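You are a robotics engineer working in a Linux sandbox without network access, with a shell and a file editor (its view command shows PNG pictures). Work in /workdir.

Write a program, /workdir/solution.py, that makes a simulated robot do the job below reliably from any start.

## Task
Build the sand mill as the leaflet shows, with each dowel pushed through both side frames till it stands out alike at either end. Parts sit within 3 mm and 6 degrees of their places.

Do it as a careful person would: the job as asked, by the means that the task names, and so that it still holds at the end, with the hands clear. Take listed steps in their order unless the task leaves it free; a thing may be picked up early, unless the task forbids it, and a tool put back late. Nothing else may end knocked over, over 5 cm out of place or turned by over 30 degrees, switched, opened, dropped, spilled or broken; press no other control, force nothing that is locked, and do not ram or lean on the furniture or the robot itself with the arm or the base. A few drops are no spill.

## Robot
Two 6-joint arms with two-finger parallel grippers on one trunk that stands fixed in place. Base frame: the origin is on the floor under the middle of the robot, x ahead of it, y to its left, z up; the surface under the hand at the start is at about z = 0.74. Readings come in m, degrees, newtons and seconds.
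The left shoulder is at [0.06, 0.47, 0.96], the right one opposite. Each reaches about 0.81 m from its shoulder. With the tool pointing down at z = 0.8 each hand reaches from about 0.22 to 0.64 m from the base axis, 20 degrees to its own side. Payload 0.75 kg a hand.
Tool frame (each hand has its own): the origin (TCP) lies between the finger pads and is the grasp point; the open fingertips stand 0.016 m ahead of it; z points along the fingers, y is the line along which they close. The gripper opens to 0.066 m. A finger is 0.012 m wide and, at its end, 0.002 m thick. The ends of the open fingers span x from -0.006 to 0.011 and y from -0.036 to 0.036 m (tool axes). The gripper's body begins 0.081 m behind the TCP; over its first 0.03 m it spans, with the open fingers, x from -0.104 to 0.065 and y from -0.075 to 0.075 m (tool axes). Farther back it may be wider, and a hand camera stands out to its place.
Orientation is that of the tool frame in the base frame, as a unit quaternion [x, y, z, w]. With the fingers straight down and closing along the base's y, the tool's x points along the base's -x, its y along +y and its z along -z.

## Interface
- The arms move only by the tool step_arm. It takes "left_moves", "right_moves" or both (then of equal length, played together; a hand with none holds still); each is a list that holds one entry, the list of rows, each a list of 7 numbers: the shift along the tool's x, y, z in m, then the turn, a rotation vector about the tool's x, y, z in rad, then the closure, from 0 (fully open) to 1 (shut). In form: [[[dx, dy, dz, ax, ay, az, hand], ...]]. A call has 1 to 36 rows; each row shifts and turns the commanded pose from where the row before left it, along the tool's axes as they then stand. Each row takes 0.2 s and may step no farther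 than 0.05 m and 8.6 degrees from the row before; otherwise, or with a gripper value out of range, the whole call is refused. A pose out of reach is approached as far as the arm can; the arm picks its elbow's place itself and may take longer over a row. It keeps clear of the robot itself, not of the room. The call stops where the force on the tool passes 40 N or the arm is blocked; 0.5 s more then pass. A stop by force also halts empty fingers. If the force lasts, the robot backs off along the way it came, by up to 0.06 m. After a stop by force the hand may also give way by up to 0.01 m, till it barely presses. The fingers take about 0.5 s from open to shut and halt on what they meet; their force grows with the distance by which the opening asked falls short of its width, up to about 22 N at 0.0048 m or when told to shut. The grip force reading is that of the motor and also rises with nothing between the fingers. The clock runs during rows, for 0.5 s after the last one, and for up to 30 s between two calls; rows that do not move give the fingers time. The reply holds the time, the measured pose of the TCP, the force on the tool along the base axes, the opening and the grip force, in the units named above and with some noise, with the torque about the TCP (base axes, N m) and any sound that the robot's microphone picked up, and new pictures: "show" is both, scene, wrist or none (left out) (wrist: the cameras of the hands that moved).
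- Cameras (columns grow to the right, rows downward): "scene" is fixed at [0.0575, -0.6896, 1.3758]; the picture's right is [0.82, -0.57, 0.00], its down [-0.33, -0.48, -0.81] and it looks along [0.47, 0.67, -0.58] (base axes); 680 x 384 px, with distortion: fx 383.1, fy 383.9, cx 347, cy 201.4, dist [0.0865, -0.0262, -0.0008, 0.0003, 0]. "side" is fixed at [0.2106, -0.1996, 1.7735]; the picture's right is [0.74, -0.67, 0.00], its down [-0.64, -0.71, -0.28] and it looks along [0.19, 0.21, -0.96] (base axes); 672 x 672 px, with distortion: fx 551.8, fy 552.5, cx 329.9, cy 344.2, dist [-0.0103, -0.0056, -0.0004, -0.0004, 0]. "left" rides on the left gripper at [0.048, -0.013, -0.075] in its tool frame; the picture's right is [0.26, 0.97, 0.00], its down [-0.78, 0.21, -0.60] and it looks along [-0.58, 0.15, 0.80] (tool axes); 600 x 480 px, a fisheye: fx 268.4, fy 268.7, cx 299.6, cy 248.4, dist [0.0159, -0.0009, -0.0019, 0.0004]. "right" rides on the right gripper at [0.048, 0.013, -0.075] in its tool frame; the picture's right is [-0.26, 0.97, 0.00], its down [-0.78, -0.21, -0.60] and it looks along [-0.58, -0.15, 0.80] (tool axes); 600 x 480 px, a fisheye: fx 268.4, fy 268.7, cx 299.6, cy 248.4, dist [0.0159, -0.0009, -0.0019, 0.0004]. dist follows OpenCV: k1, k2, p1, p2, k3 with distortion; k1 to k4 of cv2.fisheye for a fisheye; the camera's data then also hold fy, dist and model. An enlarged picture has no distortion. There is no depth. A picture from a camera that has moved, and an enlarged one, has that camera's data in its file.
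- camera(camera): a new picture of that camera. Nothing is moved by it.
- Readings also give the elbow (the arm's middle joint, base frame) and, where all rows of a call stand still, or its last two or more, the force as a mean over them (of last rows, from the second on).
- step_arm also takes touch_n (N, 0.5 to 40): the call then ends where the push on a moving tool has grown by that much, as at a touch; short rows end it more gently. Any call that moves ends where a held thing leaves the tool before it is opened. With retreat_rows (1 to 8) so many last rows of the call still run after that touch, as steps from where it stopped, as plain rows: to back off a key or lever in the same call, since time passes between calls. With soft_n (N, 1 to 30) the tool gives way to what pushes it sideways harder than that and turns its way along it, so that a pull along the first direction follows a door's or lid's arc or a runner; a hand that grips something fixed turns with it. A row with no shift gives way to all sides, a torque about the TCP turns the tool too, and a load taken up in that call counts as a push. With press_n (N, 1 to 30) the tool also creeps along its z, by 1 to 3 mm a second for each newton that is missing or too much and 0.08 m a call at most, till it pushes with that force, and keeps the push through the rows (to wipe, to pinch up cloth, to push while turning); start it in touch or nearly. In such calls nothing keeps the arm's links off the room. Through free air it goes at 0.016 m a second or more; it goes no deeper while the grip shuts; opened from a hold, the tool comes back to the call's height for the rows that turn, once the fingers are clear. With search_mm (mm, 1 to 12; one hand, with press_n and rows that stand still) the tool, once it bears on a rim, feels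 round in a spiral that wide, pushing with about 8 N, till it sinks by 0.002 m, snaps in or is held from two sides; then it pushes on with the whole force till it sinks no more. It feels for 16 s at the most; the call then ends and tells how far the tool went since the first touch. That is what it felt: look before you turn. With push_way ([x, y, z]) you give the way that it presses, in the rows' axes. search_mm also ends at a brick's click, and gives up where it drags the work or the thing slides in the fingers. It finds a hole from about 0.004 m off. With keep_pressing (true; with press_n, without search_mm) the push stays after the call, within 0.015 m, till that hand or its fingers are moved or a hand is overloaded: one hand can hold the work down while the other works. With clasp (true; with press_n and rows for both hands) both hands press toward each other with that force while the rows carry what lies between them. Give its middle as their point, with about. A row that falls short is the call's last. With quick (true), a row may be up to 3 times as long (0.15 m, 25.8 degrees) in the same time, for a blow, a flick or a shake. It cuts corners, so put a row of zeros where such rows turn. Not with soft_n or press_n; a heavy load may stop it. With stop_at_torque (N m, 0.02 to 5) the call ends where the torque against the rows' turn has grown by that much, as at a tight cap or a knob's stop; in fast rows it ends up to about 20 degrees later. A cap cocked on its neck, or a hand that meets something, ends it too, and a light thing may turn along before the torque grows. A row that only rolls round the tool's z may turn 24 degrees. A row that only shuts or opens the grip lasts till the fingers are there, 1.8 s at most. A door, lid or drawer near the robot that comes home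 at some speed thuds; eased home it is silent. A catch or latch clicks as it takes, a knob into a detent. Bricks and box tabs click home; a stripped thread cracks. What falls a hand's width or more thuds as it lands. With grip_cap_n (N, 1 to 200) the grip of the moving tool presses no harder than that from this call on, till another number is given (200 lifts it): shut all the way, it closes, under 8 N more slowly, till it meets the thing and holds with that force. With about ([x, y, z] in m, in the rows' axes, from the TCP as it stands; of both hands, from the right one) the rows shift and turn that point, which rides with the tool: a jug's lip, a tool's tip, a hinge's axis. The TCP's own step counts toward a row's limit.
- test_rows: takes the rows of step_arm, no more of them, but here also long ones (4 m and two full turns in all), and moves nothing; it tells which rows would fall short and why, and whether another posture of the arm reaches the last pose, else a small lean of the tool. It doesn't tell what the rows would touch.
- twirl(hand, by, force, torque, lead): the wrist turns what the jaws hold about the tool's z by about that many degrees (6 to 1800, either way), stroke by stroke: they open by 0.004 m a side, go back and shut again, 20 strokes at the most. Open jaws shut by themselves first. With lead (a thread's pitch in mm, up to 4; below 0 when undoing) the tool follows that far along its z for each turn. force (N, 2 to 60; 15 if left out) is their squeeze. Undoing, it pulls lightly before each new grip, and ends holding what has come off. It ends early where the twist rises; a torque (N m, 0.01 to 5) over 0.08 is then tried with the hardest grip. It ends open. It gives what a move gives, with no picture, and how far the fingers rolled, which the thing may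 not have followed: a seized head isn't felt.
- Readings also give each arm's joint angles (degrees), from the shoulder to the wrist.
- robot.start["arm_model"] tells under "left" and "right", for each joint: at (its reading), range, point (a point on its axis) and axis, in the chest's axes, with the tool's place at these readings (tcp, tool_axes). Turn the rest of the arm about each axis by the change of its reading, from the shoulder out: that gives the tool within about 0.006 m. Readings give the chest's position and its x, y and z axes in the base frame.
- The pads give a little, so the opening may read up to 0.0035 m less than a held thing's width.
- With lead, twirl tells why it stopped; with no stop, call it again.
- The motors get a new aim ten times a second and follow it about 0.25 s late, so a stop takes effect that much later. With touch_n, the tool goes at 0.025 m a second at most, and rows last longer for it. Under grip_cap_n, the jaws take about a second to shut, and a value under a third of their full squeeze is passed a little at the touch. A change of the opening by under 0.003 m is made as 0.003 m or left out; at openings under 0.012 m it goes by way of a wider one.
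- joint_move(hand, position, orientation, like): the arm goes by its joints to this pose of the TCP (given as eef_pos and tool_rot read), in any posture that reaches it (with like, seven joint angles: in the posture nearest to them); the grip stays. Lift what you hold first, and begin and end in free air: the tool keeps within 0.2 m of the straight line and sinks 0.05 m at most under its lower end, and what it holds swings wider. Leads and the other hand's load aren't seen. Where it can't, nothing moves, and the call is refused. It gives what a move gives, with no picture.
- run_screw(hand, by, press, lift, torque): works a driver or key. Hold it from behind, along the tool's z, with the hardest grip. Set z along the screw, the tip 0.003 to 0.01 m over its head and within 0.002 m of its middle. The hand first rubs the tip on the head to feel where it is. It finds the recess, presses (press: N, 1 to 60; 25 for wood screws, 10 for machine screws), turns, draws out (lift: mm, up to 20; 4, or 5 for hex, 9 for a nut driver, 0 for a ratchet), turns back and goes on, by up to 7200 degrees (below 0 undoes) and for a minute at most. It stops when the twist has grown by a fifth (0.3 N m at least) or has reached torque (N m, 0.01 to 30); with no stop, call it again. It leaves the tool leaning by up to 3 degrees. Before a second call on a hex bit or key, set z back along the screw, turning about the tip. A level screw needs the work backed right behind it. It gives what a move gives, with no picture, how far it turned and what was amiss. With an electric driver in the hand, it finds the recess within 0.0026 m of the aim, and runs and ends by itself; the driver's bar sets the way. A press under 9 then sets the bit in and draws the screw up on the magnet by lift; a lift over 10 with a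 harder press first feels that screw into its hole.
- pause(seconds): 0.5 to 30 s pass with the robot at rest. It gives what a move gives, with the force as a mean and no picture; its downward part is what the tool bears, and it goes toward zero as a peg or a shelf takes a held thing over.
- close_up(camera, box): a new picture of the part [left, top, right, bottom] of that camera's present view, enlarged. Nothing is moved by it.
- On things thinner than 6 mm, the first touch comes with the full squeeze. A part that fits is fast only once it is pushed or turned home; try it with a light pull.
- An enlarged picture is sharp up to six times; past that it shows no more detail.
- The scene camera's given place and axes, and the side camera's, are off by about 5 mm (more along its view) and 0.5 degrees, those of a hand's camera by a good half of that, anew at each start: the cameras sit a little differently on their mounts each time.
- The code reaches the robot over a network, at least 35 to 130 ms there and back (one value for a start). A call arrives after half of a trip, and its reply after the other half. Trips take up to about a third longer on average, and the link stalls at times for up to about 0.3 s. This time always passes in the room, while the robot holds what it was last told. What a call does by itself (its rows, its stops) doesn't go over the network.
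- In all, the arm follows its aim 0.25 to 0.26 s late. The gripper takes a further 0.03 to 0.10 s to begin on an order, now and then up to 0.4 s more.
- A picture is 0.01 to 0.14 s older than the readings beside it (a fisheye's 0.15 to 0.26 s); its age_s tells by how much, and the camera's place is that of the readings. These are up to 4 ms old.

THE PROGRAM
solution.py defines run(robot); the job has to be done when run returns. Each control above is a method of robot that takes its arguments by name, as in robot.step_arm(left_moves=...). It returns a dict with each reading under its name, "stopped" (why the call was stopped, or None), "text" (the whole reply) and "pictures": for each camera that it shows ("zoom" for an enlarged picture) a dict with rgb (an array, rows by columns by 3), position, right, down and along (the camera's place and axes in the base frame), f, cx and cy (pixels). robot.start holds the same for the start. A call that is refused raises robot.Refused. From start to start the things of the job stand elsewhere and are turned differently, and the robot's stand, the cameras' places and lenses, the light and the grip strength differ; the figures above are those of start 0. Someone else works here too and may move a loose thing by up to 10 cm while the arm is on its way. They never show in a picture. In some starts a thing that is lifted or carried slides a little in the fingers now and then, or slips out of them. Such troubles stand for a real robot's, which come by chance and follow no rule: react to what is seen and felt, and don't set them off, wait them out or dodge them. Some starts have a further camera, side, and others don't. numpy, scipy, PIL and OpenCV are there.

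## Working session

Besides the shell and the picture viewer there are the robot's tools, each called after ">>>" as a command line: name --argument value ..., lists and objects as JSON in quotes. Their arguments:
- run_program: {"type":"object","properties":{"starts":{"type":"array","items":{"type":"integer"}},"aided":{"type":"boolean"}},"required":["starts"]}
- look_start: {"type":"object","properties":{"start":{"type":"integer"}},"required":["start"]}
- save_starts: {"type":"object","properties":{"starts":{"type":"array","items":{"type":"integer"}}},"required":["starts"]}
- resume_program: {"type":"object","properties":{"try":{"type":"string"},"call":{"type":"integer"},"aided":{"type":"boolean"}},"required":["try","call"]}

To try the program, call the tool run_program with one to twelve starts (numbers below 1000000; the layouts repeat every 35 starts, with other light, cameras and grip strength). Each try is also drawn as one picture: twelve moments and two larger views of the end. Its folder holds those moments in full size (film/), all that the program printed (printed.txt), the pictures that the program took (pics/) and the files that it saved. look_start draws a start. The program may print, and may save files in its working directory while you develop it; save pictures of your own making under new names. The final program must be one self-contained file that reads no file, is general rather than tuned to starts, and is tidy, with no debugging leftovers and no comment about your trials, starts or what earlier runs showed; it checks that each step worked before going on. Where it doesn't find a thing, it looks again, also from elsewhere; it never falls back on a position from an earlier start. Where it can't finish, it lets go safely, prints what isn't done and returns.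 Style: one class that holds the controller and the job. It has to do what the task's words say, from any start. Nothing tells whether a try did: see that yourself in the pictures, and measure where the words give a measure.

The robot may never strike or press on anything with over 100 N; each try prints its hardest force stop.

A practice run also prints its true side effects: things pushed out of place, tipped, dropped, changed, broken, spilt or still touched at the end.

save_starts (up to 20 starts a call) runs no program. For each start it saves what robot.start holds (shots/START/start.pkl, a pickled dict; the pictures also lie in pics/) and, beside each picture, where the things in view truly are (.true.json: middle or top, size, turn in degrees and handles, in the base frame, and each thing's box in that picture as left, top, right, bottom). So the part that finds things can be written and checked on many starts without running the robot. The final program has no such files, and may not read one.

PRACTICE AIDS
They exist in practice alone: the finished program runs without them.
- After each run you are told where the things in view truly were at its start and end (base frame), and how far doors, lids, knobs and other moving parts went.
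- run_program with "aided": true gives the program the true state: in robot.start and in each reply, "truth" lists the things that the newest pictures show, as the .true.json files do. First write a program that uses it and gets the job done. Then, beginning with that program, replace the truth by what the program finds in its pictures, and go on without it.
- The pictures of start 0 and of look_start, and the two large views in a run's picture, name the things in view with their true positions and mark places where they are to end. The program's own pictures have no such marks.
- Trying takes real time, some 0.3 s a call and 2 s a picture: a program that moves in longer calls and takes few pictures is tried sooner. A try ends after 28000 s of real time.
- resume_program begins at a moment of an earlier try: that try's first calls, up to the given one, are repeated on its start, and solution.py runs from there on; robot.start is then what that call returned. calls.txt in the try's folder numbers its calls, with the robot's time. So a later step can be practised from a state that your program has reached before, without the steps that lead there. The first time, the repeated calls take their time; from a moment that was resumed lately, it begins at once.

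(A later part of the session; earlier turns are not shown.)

```bash
cd /workdir && cat src/c_vision.py src/c_vision2.py
```

```text
# ---------------------------------------------------------------- pictures

# Each material's colour beside the table's, as log(red / green), log(blue / green) and log(brightness);
# then the direction in which its saturation varies, and the deviations along it, across it and in brightness.
COLOURS = np.float32([
    [0.00, 0.00, -0.05, 0, 0.03, 0.03, 0.25],
    [-0.62, -0.13, -0.27, 0, 0.16, 0.04, 0.22],
    [0.25, -0.38, -0.15, -58, 0.10, 0.04, 0.33],
    [0.29, -0.30, -0.95, -52, 0.16, 0.07, 0.38],
    [-0.18, 0.43, -0.53, -50, 0.12, 0.06, 0.22],
    [0.29, -1.25, -0.35, -86, 0.55, 0.05, 0.32],
    [1.08, -0.07, -0.80, 0, 0.42, 0.06, 0.36],
    [0.66, -0.72, -0.50, -68, 0.45, 0.09, 0.45],
    [-0.62, -0.62, -0.80, 45, 0.36, 0.10, 0.50],
    [0.12, -0.14, -0.05, -50, 0.05, 0.03, 0.30],
    [0.34, -0.49, -0.28, -60, 0.09, 0.04, 0.38],
    [0.30, -0.38, -0.80, -55, 0.15, 0.05, 0.60]])
WHITENING = np.float32(spin(2, -COLOURS[:, 3] * DEG) / COLOURS[:, 4:, None])


def tones(rgb):
    """The three colour measures of each pixel."""
    level = np.log(cv2.GaussianBlur(rgb.astype(np.float32), (0, 0), 0.6) + 10)
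    return cv2.transform(level, np.float32([[1, -1, 0], [0, -1, 1], [0.3, 0.5, 0.2]]))


def likeness(tone, material):
    """From 0 to 1: how well these colours suit the material (one for all, or one each)."""
    off = tone - COLOURS[material, :3]
    off = np.einsum("ijk,ik->ij", WHITENING[material], off) if np.ndim(material) else off @ WHITENING[material].T
    return 1 / (1 + np.einsum("...i,...i", off, off) / 8) ** 2


def project(picture, points):
    """Pixels of points that are given in the camera's axes."""
    x, y, z = np.moveaxis(points, -1, 0)
    k = picture.get("dist")
    if picture.get("model") == "fisheye":
        side = np.maximum(np.hypot(x, y), 1e-9)
        angle = np.arctan2(side, z)
        scale = angle * np.polyval([*k[::-1], 1], angle ** 2) / side
        x, y = x * scale, y * scale
    else:
        x, y = x / np.maximum(z, 1e-3), y / np.maximum(z, 1e-3)
        if k is not None:
            r2 = np.minimum(x * x + y * y, 2)
            scale = np.polyval([k[4], k[1], k[0], 1], r2)
            x, y = (x * scale + 2 * k[2] * x * y + k[3] * (r2 + 2 * x * x),
                    y * scale + 2 * k[3] * x * y + k[2] * (r2 + 2 * y * y))
    return np.stack([x * picture["f"] + picture["cx"], y * picture.get("fy", picture["f"]) + picture["cy"]], -1)


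def rays(picture, pixels):
    """Unit directions, in the camera's axes, through these pixels."""
    flat = (np.asarray(pixels, float) - [picture["cx"], picture["cy"]]) / [picture["f"], picture.get("fy", picture["f"])]
    k = picture.get("dist")
    if picture.get("model") == "fisheye":
        angle = seen = np.linalg.norm(flat, axis=-1, keepdims=True)
        for _ in range(3):
            angle = seen / np.polyval([*k[::-1], 1], angle ** 2)
        return np.concatenate([unit(flat) * np.sin(angle), np.cos(angle)], -1)
    true = flat
    for _ in range(0 if k is None else 4):
        true = flat / np.polyval([k[4], k[1], k[0], 1], (true ** 2).sum(-1, keepdims=True))
    return unit(np.concatenate([true, np.ones_like(true[..., :1])], -1))


def in_view(picture, points, border=4):
    pixels = project(picture, points)
    size = np.array(picture["rgb"].shape[1::-1])
    ahead = points[..., 2] > 0.49 * norm(points)
    return ahead & (pixels >= border).all(-1) & (pixels < size - border).all(-1)


def hidden(points, bodies):
    """Which points (camera's axes) lie behind one of the bodies: (solids, pose, margin)."""
    behind = np.zeros(len(points), bool)
    ways = unit(points)
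    for solids, T, margin in bodies:
        eye = -T[:3, 3] @ T[:3, :3]
        for body in solids:
            middle = apply(T, body["middle"])
            along = ways @ middle
            near = np.flatnonzero((middle @ middle - along ** 2 < (body["radius"] + max(margin, 0)) ** 2) & ~behind)
            if not len(near):
                continue
            normals = body["planes"][:, :3]
            rate = points[near] @ T[:3, :3] @ normals.T
            cross = (margin - body["planes"][:, 3] - normals @ eye) / np.where(rate == 0, 1e-12, rate)
            enter = np.where(rate < 0, cross, 0).max(1)
            leave = np.where(rate >= 0, cross, 1).min(1)
            behind[near] = enter < np.minimum(leave, 1)
    return behind


def refracted(edges, eye, pane):
    """Where a wheel's edges seem to be, for an eye that looks through one of its clear discs."""
    inner, thick, radius = pane
    edges = edges[(np.abs(edges[:, 1]) < inner + thick / 4) | (edges[:, 1] * (eye[1] - edges[:, 1]) > 0)]
    side, sight = np.sign(eye[1]), unit(eye - edges[:, :3])
    cosine, depth = np.maximum(side * sight[:, 1], 1e-6), inner - side * edges[:, 1]
    crossing = edges[:, :3] + sight * (depth / cosine)[:, None]
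    through = (norm(crossing[:, ::2]) < radius) & (depth > -thick / 4) & (abs(eye[1]) > inner)
    edges[:, 1] += through * side * thick * (1 - cosine / np.sqrt(1.25 + cosine ** 2))
    return edges


def apparent_edges(form, eye):
    """A part's edge samples for an eye (in the part's axes), with the outlines of its turned faces."""
    if "pane" in form:
        return refracted(form["edges"], eye, form["pane"])
    stand = form["stand"][:3, :3]
    eye = eye @ stand / MM
    rows = [form["edges"]]
    for r0, z0, r1, z1, material in form["cones"]:
        slope = (r1 - r0) / (z1 - z0)
        cosine = (r0 + slope * (eye[2] - z0)) / max(np.hypot(eye[0], eye[1]), 1e-6)
        for s in (1, -1) if abs(cosine) < 0.98 else ():
            out, across = spin(2, np.arctan2(eye[1], eye[0]) + s * np.arccos(cosine))[:, :2].T
            normal = unit(out - slope * Z)
            front, back = (stand @ (normal - 0.2 * s * across), 6 * r0 * MM, material), (
                stand @ (normal + 0.2 * s * across), 0, material)
            line = straight_edge(stand @ (r0 * out + z0 * Z), stand @ (r1 * out + z1 * Z), front, back, 2)
            line[:, :3] *= MM
            rows.append(line)
    return np.vstack(rows)


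def marks(picture, form, T, bodies, most=500):
    """The edge samples that a part at pose T (camera's axes) shows in a picture."""
    eye = -T[:3, 3] @ T[:3, :3]
    edges = apparent_edges(form, eye)
    sight = eye - edges[:, :3]
    faces = edges[:, 6:].reshape(-1, 2, 5)
    across = unit(np.cross(edges[:, 3:6], sight))
    facing = np.einsum("ijk,ik->ij", faces[..., :3], sight) > 0
    inward = unit(np.einsum("ijk,ijk->ij", faces[..., :3], faces[:, ::-1, :3])[..., None] * faces[..., :3]
                  - faces[:, ::-1, :3])
    reach = np.einsum("ijk,ik->ij", inward, across) * faces[..., 3]
    width = np.abs(reach) * facing * picture["f"] / np.linalg.norm(sight, axis=1)[:, None]
    points = apply(T, edges[:, :3])
    smooth = facing.all(1) & (np.einsum("ij,ij->i", faces[:, 0, :3], faces[:, 1, :3]) > 0.6) & form["turned"]
    keep = np.flatnonzero((width.max(1) > 2) & ~smooth & in_view(picture, points))
    keep = keep[~hidden(points[keep], [(form["solids"], T, -0.3 * MM), *bodies])]
    if len(keep) < 16:
        return None
    keep = keep[np.linspace(0, len(keep) - 1, min(most, len(keep))).astype(int)]
    edges, faces, points, width = edges[keep], faces[keep], points[keep], width[keep]
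    index, first = np.arange(len(keep)), width.argmax(1)
    pixel = project(picture, points)
    rate = np.stack([project(picture, points + 1e-5 * axis) - pixel for axis in T[:3, :3].T], -1) / 1e-5
    along = unit(np.einsum("ijk,ik->ij", rate, edges[:, 3:6]))
    normal = np.c_[along[:, 1], -along[:, 0]]
    push = np.einsum("ij,ijk->ik", normal, rate)
    away = -np.sign(np.einsum("ij,ij->i", push, inward[keep, first]))[:, None]
    push, other = push * away, width[index, 1 - first]
    return {"point": edges[:, :3], "pixel": pixel, "normal": normal * away,
            "rate": np.c_[push, np.cross(edges[:, :3], push)],
            "inner": faces[index, first, 4].astype(int),
            "outer": np.where(other > 3, faces[index, 1 - first, 4], -1).astype(int),
            "weight": np.where((other > 0.5) & (other < 2.5), 0.4, 1.0)}


def edge_scores(picture, seen, reach):
    """Across each edge sample, pixel by pixel: how much it looks like that edge, and the exact offset."""
    normal = seen["normal"]
    steps = np.arange(-reach - 3, reach + 4)[None, :, None]
    line = seen["pixel"][:, None] + steps * normal[:, None]
    tone = sum(cv2.remap(picture["tone"], (line + k * (normal[:, ::-1] * [1, -1])[:, None]).astype(np.float32),
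                         None, cv2.INTER_LINEAR, borderMode=cv2.BORDER_REPLICATE) for k in (-1.5, 0, 1.5)) / 3
    level = np.exp(tone @ np.float32([[0.7, -0.3, -0.3], [-0.2, -0.2, 0.8], [1, 1, 1]]))
    change = np.linalg.norm(level[:, 2:] - level[:, :-2], axis=2)
    before, here, after = change[:, 1:-3], change[:, 2:-2], change[:, 3:-1]
    peak = (here >= before) & (here > after)
    offset = np.arange(-reach, reach + 1) + peak * (after - before) / np.maximum(2 * (2 * here - before - after), 1e-6)
    row, at = np.nonzero(peak & (here > 0.02))
    inner = likeness((tone[row, at + 1] + tone[row, at]) / 2, seen["inner"][row])
    outside = (tone[row, at + 5] + tone[row, at + 6]) / 2
    outer = np.where(seen["outer"][row] >= 0, likeness(outside, seen["outer"][row]), 0.6)
    contrast = (here[row, at] / np.linalg.norm(level[row, at + 3], axis=1)) ** 2
    score = np.zeros(here.shape, np.float32)
    score[row, at] = contrast / (contrast + 0.06 ** 2) * np.minimum(2 * inner, 1) * np.minimum(0.15 + 1.7 * outer, 1)
    return score, offset


def soften(score, width):
    """Lets each peak reach sideways, falling off over about that many pixels."""
    soft = score.copy()
    for k in range(1, min(int(2 * width) + 1, score.shape[1])):
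        fall = np.float32(np.exp(-0.5 * (k / width) ** 2))
        np.maximum(soft[:, k:], score[:, :-k] * fall, out=soft[:, k:])
        np.maximum(soft[:, :-k], score[:, k:] * fall, out=soft[:, :-k])
    return soft


def best_step(seen, score, root, dice):
    """The small motion, drawn from the spread root @ root.T, that lays most samples on edges."""
    reach = score.shape[1] // 2
    rate = (seen["rate"] @ root).astype(np.float32)
    rows = np.arange(len(rate)) * score.shape[1]
    leverage = np.einsum("ij,ji->i", rate, np.linalg.solve(rate.T @ rate + 30 * np.eye(6), rate.T))
    weight = np.minimum(1 + leverage / leverage.mean(), 8)
    mean, scatter = np.zeros(6), 1.3 * np.eye(6)
    for count in (900, 400, 300, 300):
        tries = mean + dice.standard_normal((count, 6)) @ scatter.T
        tries[0] = mean
        width = np.clip(0.2 * np.linalg.norm(rate @ scatter, axis=1).mean(), 1.0, 6.0)
        at = np.clip(np.rint(tries.astype(np.float32) @ rate.T) + reach, 0, 2 * reach).astype(np.int32)
        merit = soften(score, width).ravel()[at + rows] @ (weight / weight.sum()) - 0.002 * (tries ** 2).sum(1)
        elite = tries[np.argsort(-merit)[:16]]
        mean = elite[0]
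        scatter = np.linalg.cholesky(0.5 * np.cov(elite.T) + 0.04 * scatter @ scatter.T)
    return root @ mean


def fit(picture, form, T, doubt, bodies=(), seed=0, rounds=3):
    """Lays a part onto a picture, from a guess T (camera's axes) with covariance doubt (part's axes).

    Gives the pose, its squared distance from the guess in deviations, the share of edge samples that were found
    (of all, and of those that fix the worst-found direction), their number and middle, and what they alone say
    about a small motion from that pose (information matrix and vector).
    Blur may shift all edges outward or inward alike; that shift is fitted too."""
    dice = np.random.default_rng(seed)
    guess, prior = T, np.linalg.inv(doubt)
    root = np.linalg.cholesky(doubt)
    for turn in range(rounds):
        seen = marks(picture, form, T, bodies, 250 if turn < rounds - 1 else 600)
        if seen is None:
            return None
        sway = np.linalg.norm(seen["rate"] @ root, axis=1)
        reach = int(np.clip(3 * np.percentile(sway, 80) + 3, 5, 110))
        score, offset = edge_scores(picture, seen, reach)
        step = best_step(seen, score, root, dice) if reach > 6 else np.zeros(6)
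        rate, index, drift, bias = seen["rate"], np.arange(len(score)), log(inv(guess) @ T), 0.0
        for width in (2.5, 1.8, 1.3, 1.0, 0.8, 0.7):
            miss = offset - bias - (rate @ step)[:, None]
            pull = score * np.exp(-0.5 * np.minimum((miss / width) ** 2, 50))
            at = pull.argmax(1)
            weight = pull[index, at] * seen["weight"]
            weight = weight / (0.5 ** 2 * max(1, weight.sum() / 40))
            common = weight / (weight.sum() + 1 / 0.3 ** 2)
            weighted = (rate - common @ rate).T * weight
            matrix, vector = weighted @ rate, weighted @ offset[index, at]
            step = np.linalg.solve(matrix + prior, vector - prior @ drift)
            bias = common @ (offset[index, at] - rate @ step)
        T = T @ exp(step)
        root = np.linalg.cholesky(np.linalg.inv(prior + matrix * 0.003 * 20 ** turn))
    found = score[index, at] * (np.abs(offset[index, at] - bias - rate @ step) < 1.2)
    drift = log(inv(guess) @ T)
    hoped, got = ((rate.T * w * seen["weight"]) @ rate + np.linalg.inv(spread(0.7, 1.5)) for w in (1, found))
    return {"pose": T, "surprise": drift @ prior @ drift, "share": np.average(found, weights=seen["weight"]),
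            "weakest": np.linalg.eigvals(np.linalg.solve(hoped, got)).real.min(), "count": len(found),
            "middle": seen["point"].mean(0), "matrix": matrix, "vector": vector - matrix @ step, "jolted": False}


def refit(picture, form, T, doubt, jolt, bodies):
    """Like fit; where the result is poor, it looks farther afield and takes what is clearly better."""
    def merit(found):
        return found["share"] + 0.5 * found["weakest"] - min(found["surprise"], 60) / 150

    near = fit(picture, form, T, doubt, bodies)
    if near is None or (near["share"] > 0.6 and near["weakest"] > 0.35 and near["surprise"] < 25):
        return near
    far = max(filter(None, (fit(picture, form, T, doubt + jolt, bodies, seed) for seed in range(3))), key=merit, default=near)
    margin = 0.06 + 1.2 / np.sqrt(min(near["count"], far["count"])) * (near["surprise"] < 25)
    return dict(far, jolted=True) if far["share"] > 0.5 and merit(far) > merit(near) + margin else near


def table_tone(picture, tone, camera):
    """The commonest colour among the pixels that look onto the table, the dark gripper aside."""
    grid = np.stack(np.meshgrid(np.linspace(0.27, 0.65, 60), np.linspace(-0.5, 0.5, 120), TABLE_TOP), -1).reshape(-1, 3)
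    points = apply(inv(camera), grid)
    column, row = project(picture, points[in_view(picture, points)]).T.astype(int)
    samples = tone[row, column]
    samples = samples[samples[:, 2] > np.percentile(samples[:, 2], 90) - 0.6]
    some = samples[::max(1, len(samples) // 200)]
    close = norm((samples - some[:, None]) / [0.04, 0.04, 0.15]) < 1
    return samples[close[close.sum(1).argmax()]].mean(0)


# ---------------------------------------------------------------- finding things

def lying(materials, *ways):
    """Poses on the table, each given as height, tilt about x, and how far either way its turn about z matters."""
    return [(shift(z=height) @ about(0, tilt), turn, materials) for height, tilt, turn in ways]


# In the order in which they are searched for. The first of each thing's poses is the one that it is laid out in.
WOODS = [WOOD, BROWN, BEECH, END_GRAIN]
RESTING = {
    "base": lying([TEAL], (18, 0, 90)), "prop": lying([BLUE], (0, 0, 90)), "rack": lying(WOODS, (0, 0, 90)),
    "hopper": lying([ORANGE], (0, 0, 0), (44, 180, 0), (17, 70, 180)),
    "sieve": lying([GREEN], (0, 0, 0), (21, 180, 0), (27, 90, 180)),
    "yellow": lying([YELLOW], (28, 0, 90), (20, 90, 0)), "red": lying([RED], (28, 0, 90), (20, 90, 0)),
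    "rest": lying(WOODS, (0, 0, 90)), "cradle": lying(WOODS, (0, 0, 90)),
    "leaflet": lying(list(range(1, len(COLOURS))), (10, 0, 30)),
    "tray": lying([WHITE], (0, 0, 90), (27, 180, 90), (19, 90, 180)),
    "deck": lying([BLUE], (12, 0, 180), (0, 0, 180)) + lying(WOODS, (6, 180, 180)),
    "frame": lying(WOODS, (18, 0, 180), (3, 90, 180), (3, -90, 180)),
    "dowel": lying(WOODS, (15, 0, 90), (5, 0, 90))}
# Holders are known by what they hold: its kind and the poses that it may have there.
LOADS = {"rack": [("frame", shift(0, y, 18) @ about(2, [0, 180])) for y in (-27, 27)],
         "rest": [("dowel", shift([x], 0, 15)) for x in (-66, -22, 22, 66)],
         "prop": [("deck", shift([0], 0, 12) @ about(2, [0, 180]))]}
# What a thing's colours leave open.
VARIANTS = {"leaflet": shift(y=[-90, -60, -30, 0, 30, 60, 90]), **dict.fromkeys(WHEELS, about(1, [0, 15, 30]))}
NAMES = {"frame": ["frame 1", "frame 2"], "dowel": ["dowel 1", "dowel 2", "dowel 3", "dowel 4"]}
GROUND = np.stack(np.meshgrid(np.arange(0.1, 1.0, 0.008), np.arange(-0.8, 0.8, 0.008), TABLE_TOP, indexing="ij"), -1)[:, :, 0]
# The left hand's views of the table: x and y of the point looked at, the tool's tilt and its distance.
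OVERVIEWS = ((345, 60, 5, 315), (640, 80, 36, 440), (640, 380, 36, 440), (345, 420, 5, 315))


def support(found):
    """How much a fit speaks for the part being there."""
    return np.sqrt(found["count"]) * (found["share"] - 0.5) if found else 0.0


def look_up(picture, image, points, otherwise):
    """The image's values at points that are given in the camera's axes."""
    seen = in_view(picture, points)
    column, row = np.moveaxis(project(picture, points) * seen[..., None] + 0.5, -1, 0).astype(int)
    return np.where(seen, image[row, column], otherwise)


def suits(picture, materials):
    """An image of how well each pixel suits these materials, and no other better."""
    if "alike" not in picture:
        picture["alike"] = np.array([likeness(picture["tone"], material) for material in range(len(COLOURS))])
        picture["odds"] = picture["alike"] / COLOURS[:, 4:].prod(1)[:, None, None] ** 0.7
    lead = picture["odds"][materials].max(0) / picture["odds"].max(0)
    return np.minimum(2 * picture["alike"][materials].max(0), 1) * lead


def bare_table(picture, camera):
    """The cells of the ground that a picture shows to be one piece of bare table."""
    bare = np.uint8(look_up(picture, suits(picture, [TABLE]), apply(inv(camera), GROUND), 0) > 0.6)
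    labels = cv2.connectedComponents(cv2.morphologyEx(bare, cv2.MORPH_OPEN, np.ones((3, 3), np.uint8)))[1]
    sizes = np.bincount(labels.ravel(), minlength=2)[1:]
    return np.isin(labels, 1 + np.flatnonzero(sizes > sizes.max() / 4))


def within(hull, points, margin=0.0):
    return (points[..., :2] @ hull[:, :2].T + hull[:, 2] < -margin).all(-1)


def coarse(picture, test):
    """An image of the pixels whose rays (camera's axes) pass a test, and of their neighbours."""
    rows, columns = picture["rgb"].shape[:2]
    grid = np.stack(np.meshgrid(np.arange(2, columns, 4), np.arange(2, rows, 4)), -1)
    mask = test(rays(picture, grid).reshape(-1, 3)).reshape(grid.shape[:2])
    return cv2.resize(cv2.dilate(np.uint8(mask), np.ones((2, 2), np.uint8)), (columns, rows)) > 0


def covered(picture, bodies):
    return coarse(picture, lambda ways: hidden(2 * ways, bodies))


def at_height(eyes, ways, height):
    """Where rays come down to that height over the table."""
    return eyes + ways * ((TABLE_TOP + height - eyes[..., 2]) / np.minimum(ways[:, 2], -0.01))[:, None]


def off_table(picture, hull):
    eye = picture["eye"]
    return coarse(picture, lambda ways: ~within(hull, at_height(eye[:3, 3], ways @ eye[:3, :3].T, 0)))


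def probes(shapes, dice):
    """Points inside these shapes, and points on the table around them."""
    bodies = [apply(T, body["corners"]) for form, T in shapes for body in form["solids"]]
    areas = np.array([ConvexHull(corners).area for corners in bodies])
    inside = np.array([dice.dirichlet(np.full(len(bodies[k]), 3 / len(bodies[k]))) @ bodies[k]
                       for k in dice.choice(len(bodies), 120, p=areas / areas.sum())])
    corners = np.vstack(bodies)
    rim = corners[ConvexHull(corners[:, :2]).vertices] * [1, 1, 0]
    rim = np.vstack([rim, rim[:1]])
    lengths = np.r_[0, np.cumsum(norm(np.diff(rim, axis=0)))]
    rim = resample(rim, lengths, np.linspace(0, lengths[-1], 40, endpoint=False))
    around = rim + 0.009 * unit(np.cross(np.roll(rim, -1, 0) - np.roll(rim, 1, 0), Z))
    return inside, dice.permutation(around)


def sightings(views, shapes, turn, hull, boxes, dice):
    """Poses on the table, with their merit: the shapes cover their colour, with table all around, and lie in no box."""
    inside, around = map(np.float32, probes(shapes, dice))

    def poses(tries):
        return pose(tries * [1, 1, 0] + TABLE_TOP * Z, spin(2, tries[..., 2]))

    def merit(tries, step):
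        total, seen, world = 0, 0.5, np.float32(poses(tries))
        for view in views:
            T = np.float32(inv(view["eye"])) @ world
            colour = look_up(view, view["colour"], apply(T, inside[::step]), 0)
            total += colour.mean(-1) + look_up(view, view["table"], apply(T, around[::step]), 0).mean(-1)
            seen += (colour != 0).mean(-1)
        return total / seen - (box_gaps(apply(world, inside[::2 * step]), boxes) < 0).mean(-1)

    ways = [rays(view, np.argwhere(view["colour"] > 0.2)[:, ::-1]) @ view["eye"][:3, :3].T for view in views]
    eyes = np.repeat([view["eye"][:3, 3] for view in views], list(map(len, ways)), 0)
    some = dice.integers(max(len(eyes), 1), size=50000 * bool(len(eyes)))
    eyes, ways, points = eyes[some], np.vstack(ways)[some], inside[dice.integers(len(inside), size=len(some))]
    turns = dice.uniform(-turn, turn, len(some)) * DEG
    tries = np.c_[(at_height(eyes, ways, points[:, 2]) - (spin(2, turns) @ points[..., None])[..., 0])[:, :2], turns]
    tries = tries[within(hull, tries)][:4000]
    if not len(tries):
        return []
    radius = norm(around - around.mean(0)).mean()

    def distinct(tries, merits, apart, count):
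        kept = []
        for k in np.argsort(-merits):
            if len(kept) < count and all(norm((tries[k] - tries[kept]) * [1, 1, radius]) > apart * radius):
                kept.append(k)
        return kept

    best = tries[distinct(tries, merit(tries, 4), 0.7, 12)]
    for scatter in (0.25, 0.15, 0.08, 0.04, 0.02):
        tries = best[:, None] + dice.normal(0, scatter, (len(best), 50, 3)) * [radius, radius, turn > 0]
        tries[:, 0] = best
        merits = merit(tries, 1)
        best = np.take_along_axis(tries, np.argsort(-merits)[:, :4, None], 1).mean(1)
    merits = merits.max(1)
    say('   merits',np.round(np.sort(merits)[::-1],2))
    return [(merits[k], poses(best[k])) for k in distinct(best, merits, 0.3, 8) if merits[k] > max(0.08, merits.max() / 2)]
```

```bash
cd /workdir && cat dev/build.py dev/log.sh tmp/r3.py; nproc; free -g; ls runs | tail -30
```

```text
"""build.py [extra dev file]: concatenates src/*.py (and an experiment that overrides run) into solution.py"""
import sys,glob
s=''.join(open(f).read() for f in sorted(glob.glob('/workdir/src/*.py')))
for f in sys.argv[1:]: s+='\n\n'+open(f).read()
open('/workdir/solution.py','w').write(s)
compile(s,'solution.py','exec');print(len(s.splitlines()),'lines')
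#!/bin/bash
# log.sh RUN[:START] from_call to_call [grep]
d=$(python3 -c "import sys;sys.path.insert(0,'/workdir/dev');from mont import rundir;print(rundir('$1'))")
grep -v "joints allow" $d/log.txt | awk -v a=${2:-0} -v b=${3:-99999} '{if(substr($1,1,1)=="["){n=substr($1,2)+0}; if(n>=a&&n<=b)print}' | sed -E 's/^\[([0-9]+) [0-9]+s\]/\1/; s/  */ /g; s/\[ /[/g; s/-?0\.([] ])/0\1/g; s/: True//; s/ sur / s/; s/ n / n/; s/ sh / /' | grep -E "${4:-.}" | grep -vE "^[0-9]+ go " | sed 's/np.float64//g; s/\(\.[0-9][0-9]\)[0-9]*/\1/g' | grep -vE '^ ' | cut -c1-${W:-150}
exec(open('/workdir/dev/lib.py').read())
np.set_printoptions(precision=1)
m=state('36:3','143');h='left';name='frame 2'
T=m.place('base')@shift(y=-25*m.first_side);turn=m.turn_costs(h,T,.031*Z)[0][0]
g=m.joints(h,m.bring(h,shift(z=31)@T@turn));ends=np.array([m.q[h],g]);b=m.obstacles(h)
print(ends/DEG,m.gaps(h,ends,b)/MM,mmdeg(m.tool(h,ends)))
for q in ends:
  for n in m.kind:
    if n!=name: print(n,round(float(m.gaps(h,q,boxes_of([(SHAPES[m.kind[n]],m.place(n))]))/MM)),end=', ')
  print()
for z in(0,20,40,90,150): 
    q=m.joints(h,shift(z=z)@m.tool(h,ends));print(z,m.gaps(h,q,b)/MM,strain(q))
print(mmdeg(m.place('leaflet')))
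2
               total        used        free      shared  buff/cache   available
Mem:               3           0           3           0           0           3
Swap:              0           0           0
015_start0
015_start1
015_start10
015_start11
015_start2
015_start3
015_start4
015_start5
015_start6
015_start7
015_start8
015_start9
030_start3
030_start43
035_start38
035_start73
036_start0
036_start3
036_start32
036_start9
037_start32
038_start103
038_start31
038_start60
```

```bash
cd /workdir && cat dev/sub.py; ls tmp/*.py | head -80; cat runs/036_start9/printed.txt | tail -12; cat runs/036_start3/printed.txt | tail -12; cat dev/truth.py
```

```text
def sub(f,*pairs):
    s=open(f).read()
    for a,b in zip(pairs[::2],pairs[1::2]):
        assert a in s,(f,a)
        s=s.replace(a,b)
    open(f,'w').write(s)
def cut(f,a,b,new):
    s=open(f).read();i=s.index(a);j=s.index(b,i) if b else len(s)
    open(f,'w').write(s[:i]+new+s[j:])
tmp/all.py
tmp/d1.py
tmp/d2.py
tmp/d4.py
tmp/e.py
tmp/f1.py
tmp/k1.py
tmp/k2.py
tmp/k3.py
tmp/k4.py
tmp/k5.py
tmp/k6.py
tmp/k7.py
tmp/k8.py
tmp/k9.py
tmp/kin0.py
tmp/o1.py
tmp/o2.py
tmp/o3.py
tmp/o4.py
tmp/p1.py
tmp/p2.py
tmp/p3.py
tmp/q1.py
tmp/q2.py
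tmp/q3.py
tmp/q4.py
tmp/r1.py
tmp/r2.py
tmp/r3.py
tmp/r4.py
tmp/r5.py
tmp/rect.py
tmp/s1.py
tmp/s10.py
tmp/s2.py
tmp/s3.py
tmp/s4.py
tmp/s5.py
tmp/s6.py
tmp/s7.py
tmp/s8.py
tmp/s9.py
tmp/t1.py
tmp/t2.py
tmp/v1.py
tmp/v2.py
tmp/v3.py
tmp/v4.py
tmp/w1.py
Setback: there is no room to set the base down
Setback: the base didn't stay where it was put
FAILED ValueError('max() iterable argument is empty')
Setback: the left arm finds no way
Setback: the left arm finds no way
Setback: the left arm finds no way
Setback: the left arm finds no way
Setback: the left arm finds no way
Setback: the left arm finds no way
The left hand stays where it is: there is no room to set the frame 2 down
NOT DONE ['tray', 'frame 1'] t 356.0 calls 186 cpu 85.708720485
TRUE_KINDS={'mill base':('base',9),'catch tray':('tray',-13.5),'side frame':('frame',-78),'paddle wheel':('red',0),'dowel':('dowel',0),'top deck':('deck',-3),
 'sand hopper':('hopper',-22),'sand sieve':('sieve',-10.5),'frame rack':('rack',-9),'wheel cradle':('cradle',-5),'dowel rest':('rest',-8),'deck rest':('prop',-6)}
def true_parts(things):
    out=[];seen=set()
    for t in things:
        key=(t['name'],tuple(t['centre']))
        if key in seen or t['name'] not in TRUE_KINDS: continue
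        seen.add(key);kind,dz=TRUE_KINDS[t['name']]
        if kind not in SHAPES: continue
        T=pose(t['centre'])@about(2,t['yaw'])@shift(z=dz)
        if kind in('tray','hopper','sieve','rack','cradle','rest','prop') and abs(T[2,3]-.74)<.002: T[2,3]=.74
        out.append((kind,T))
    return out
```

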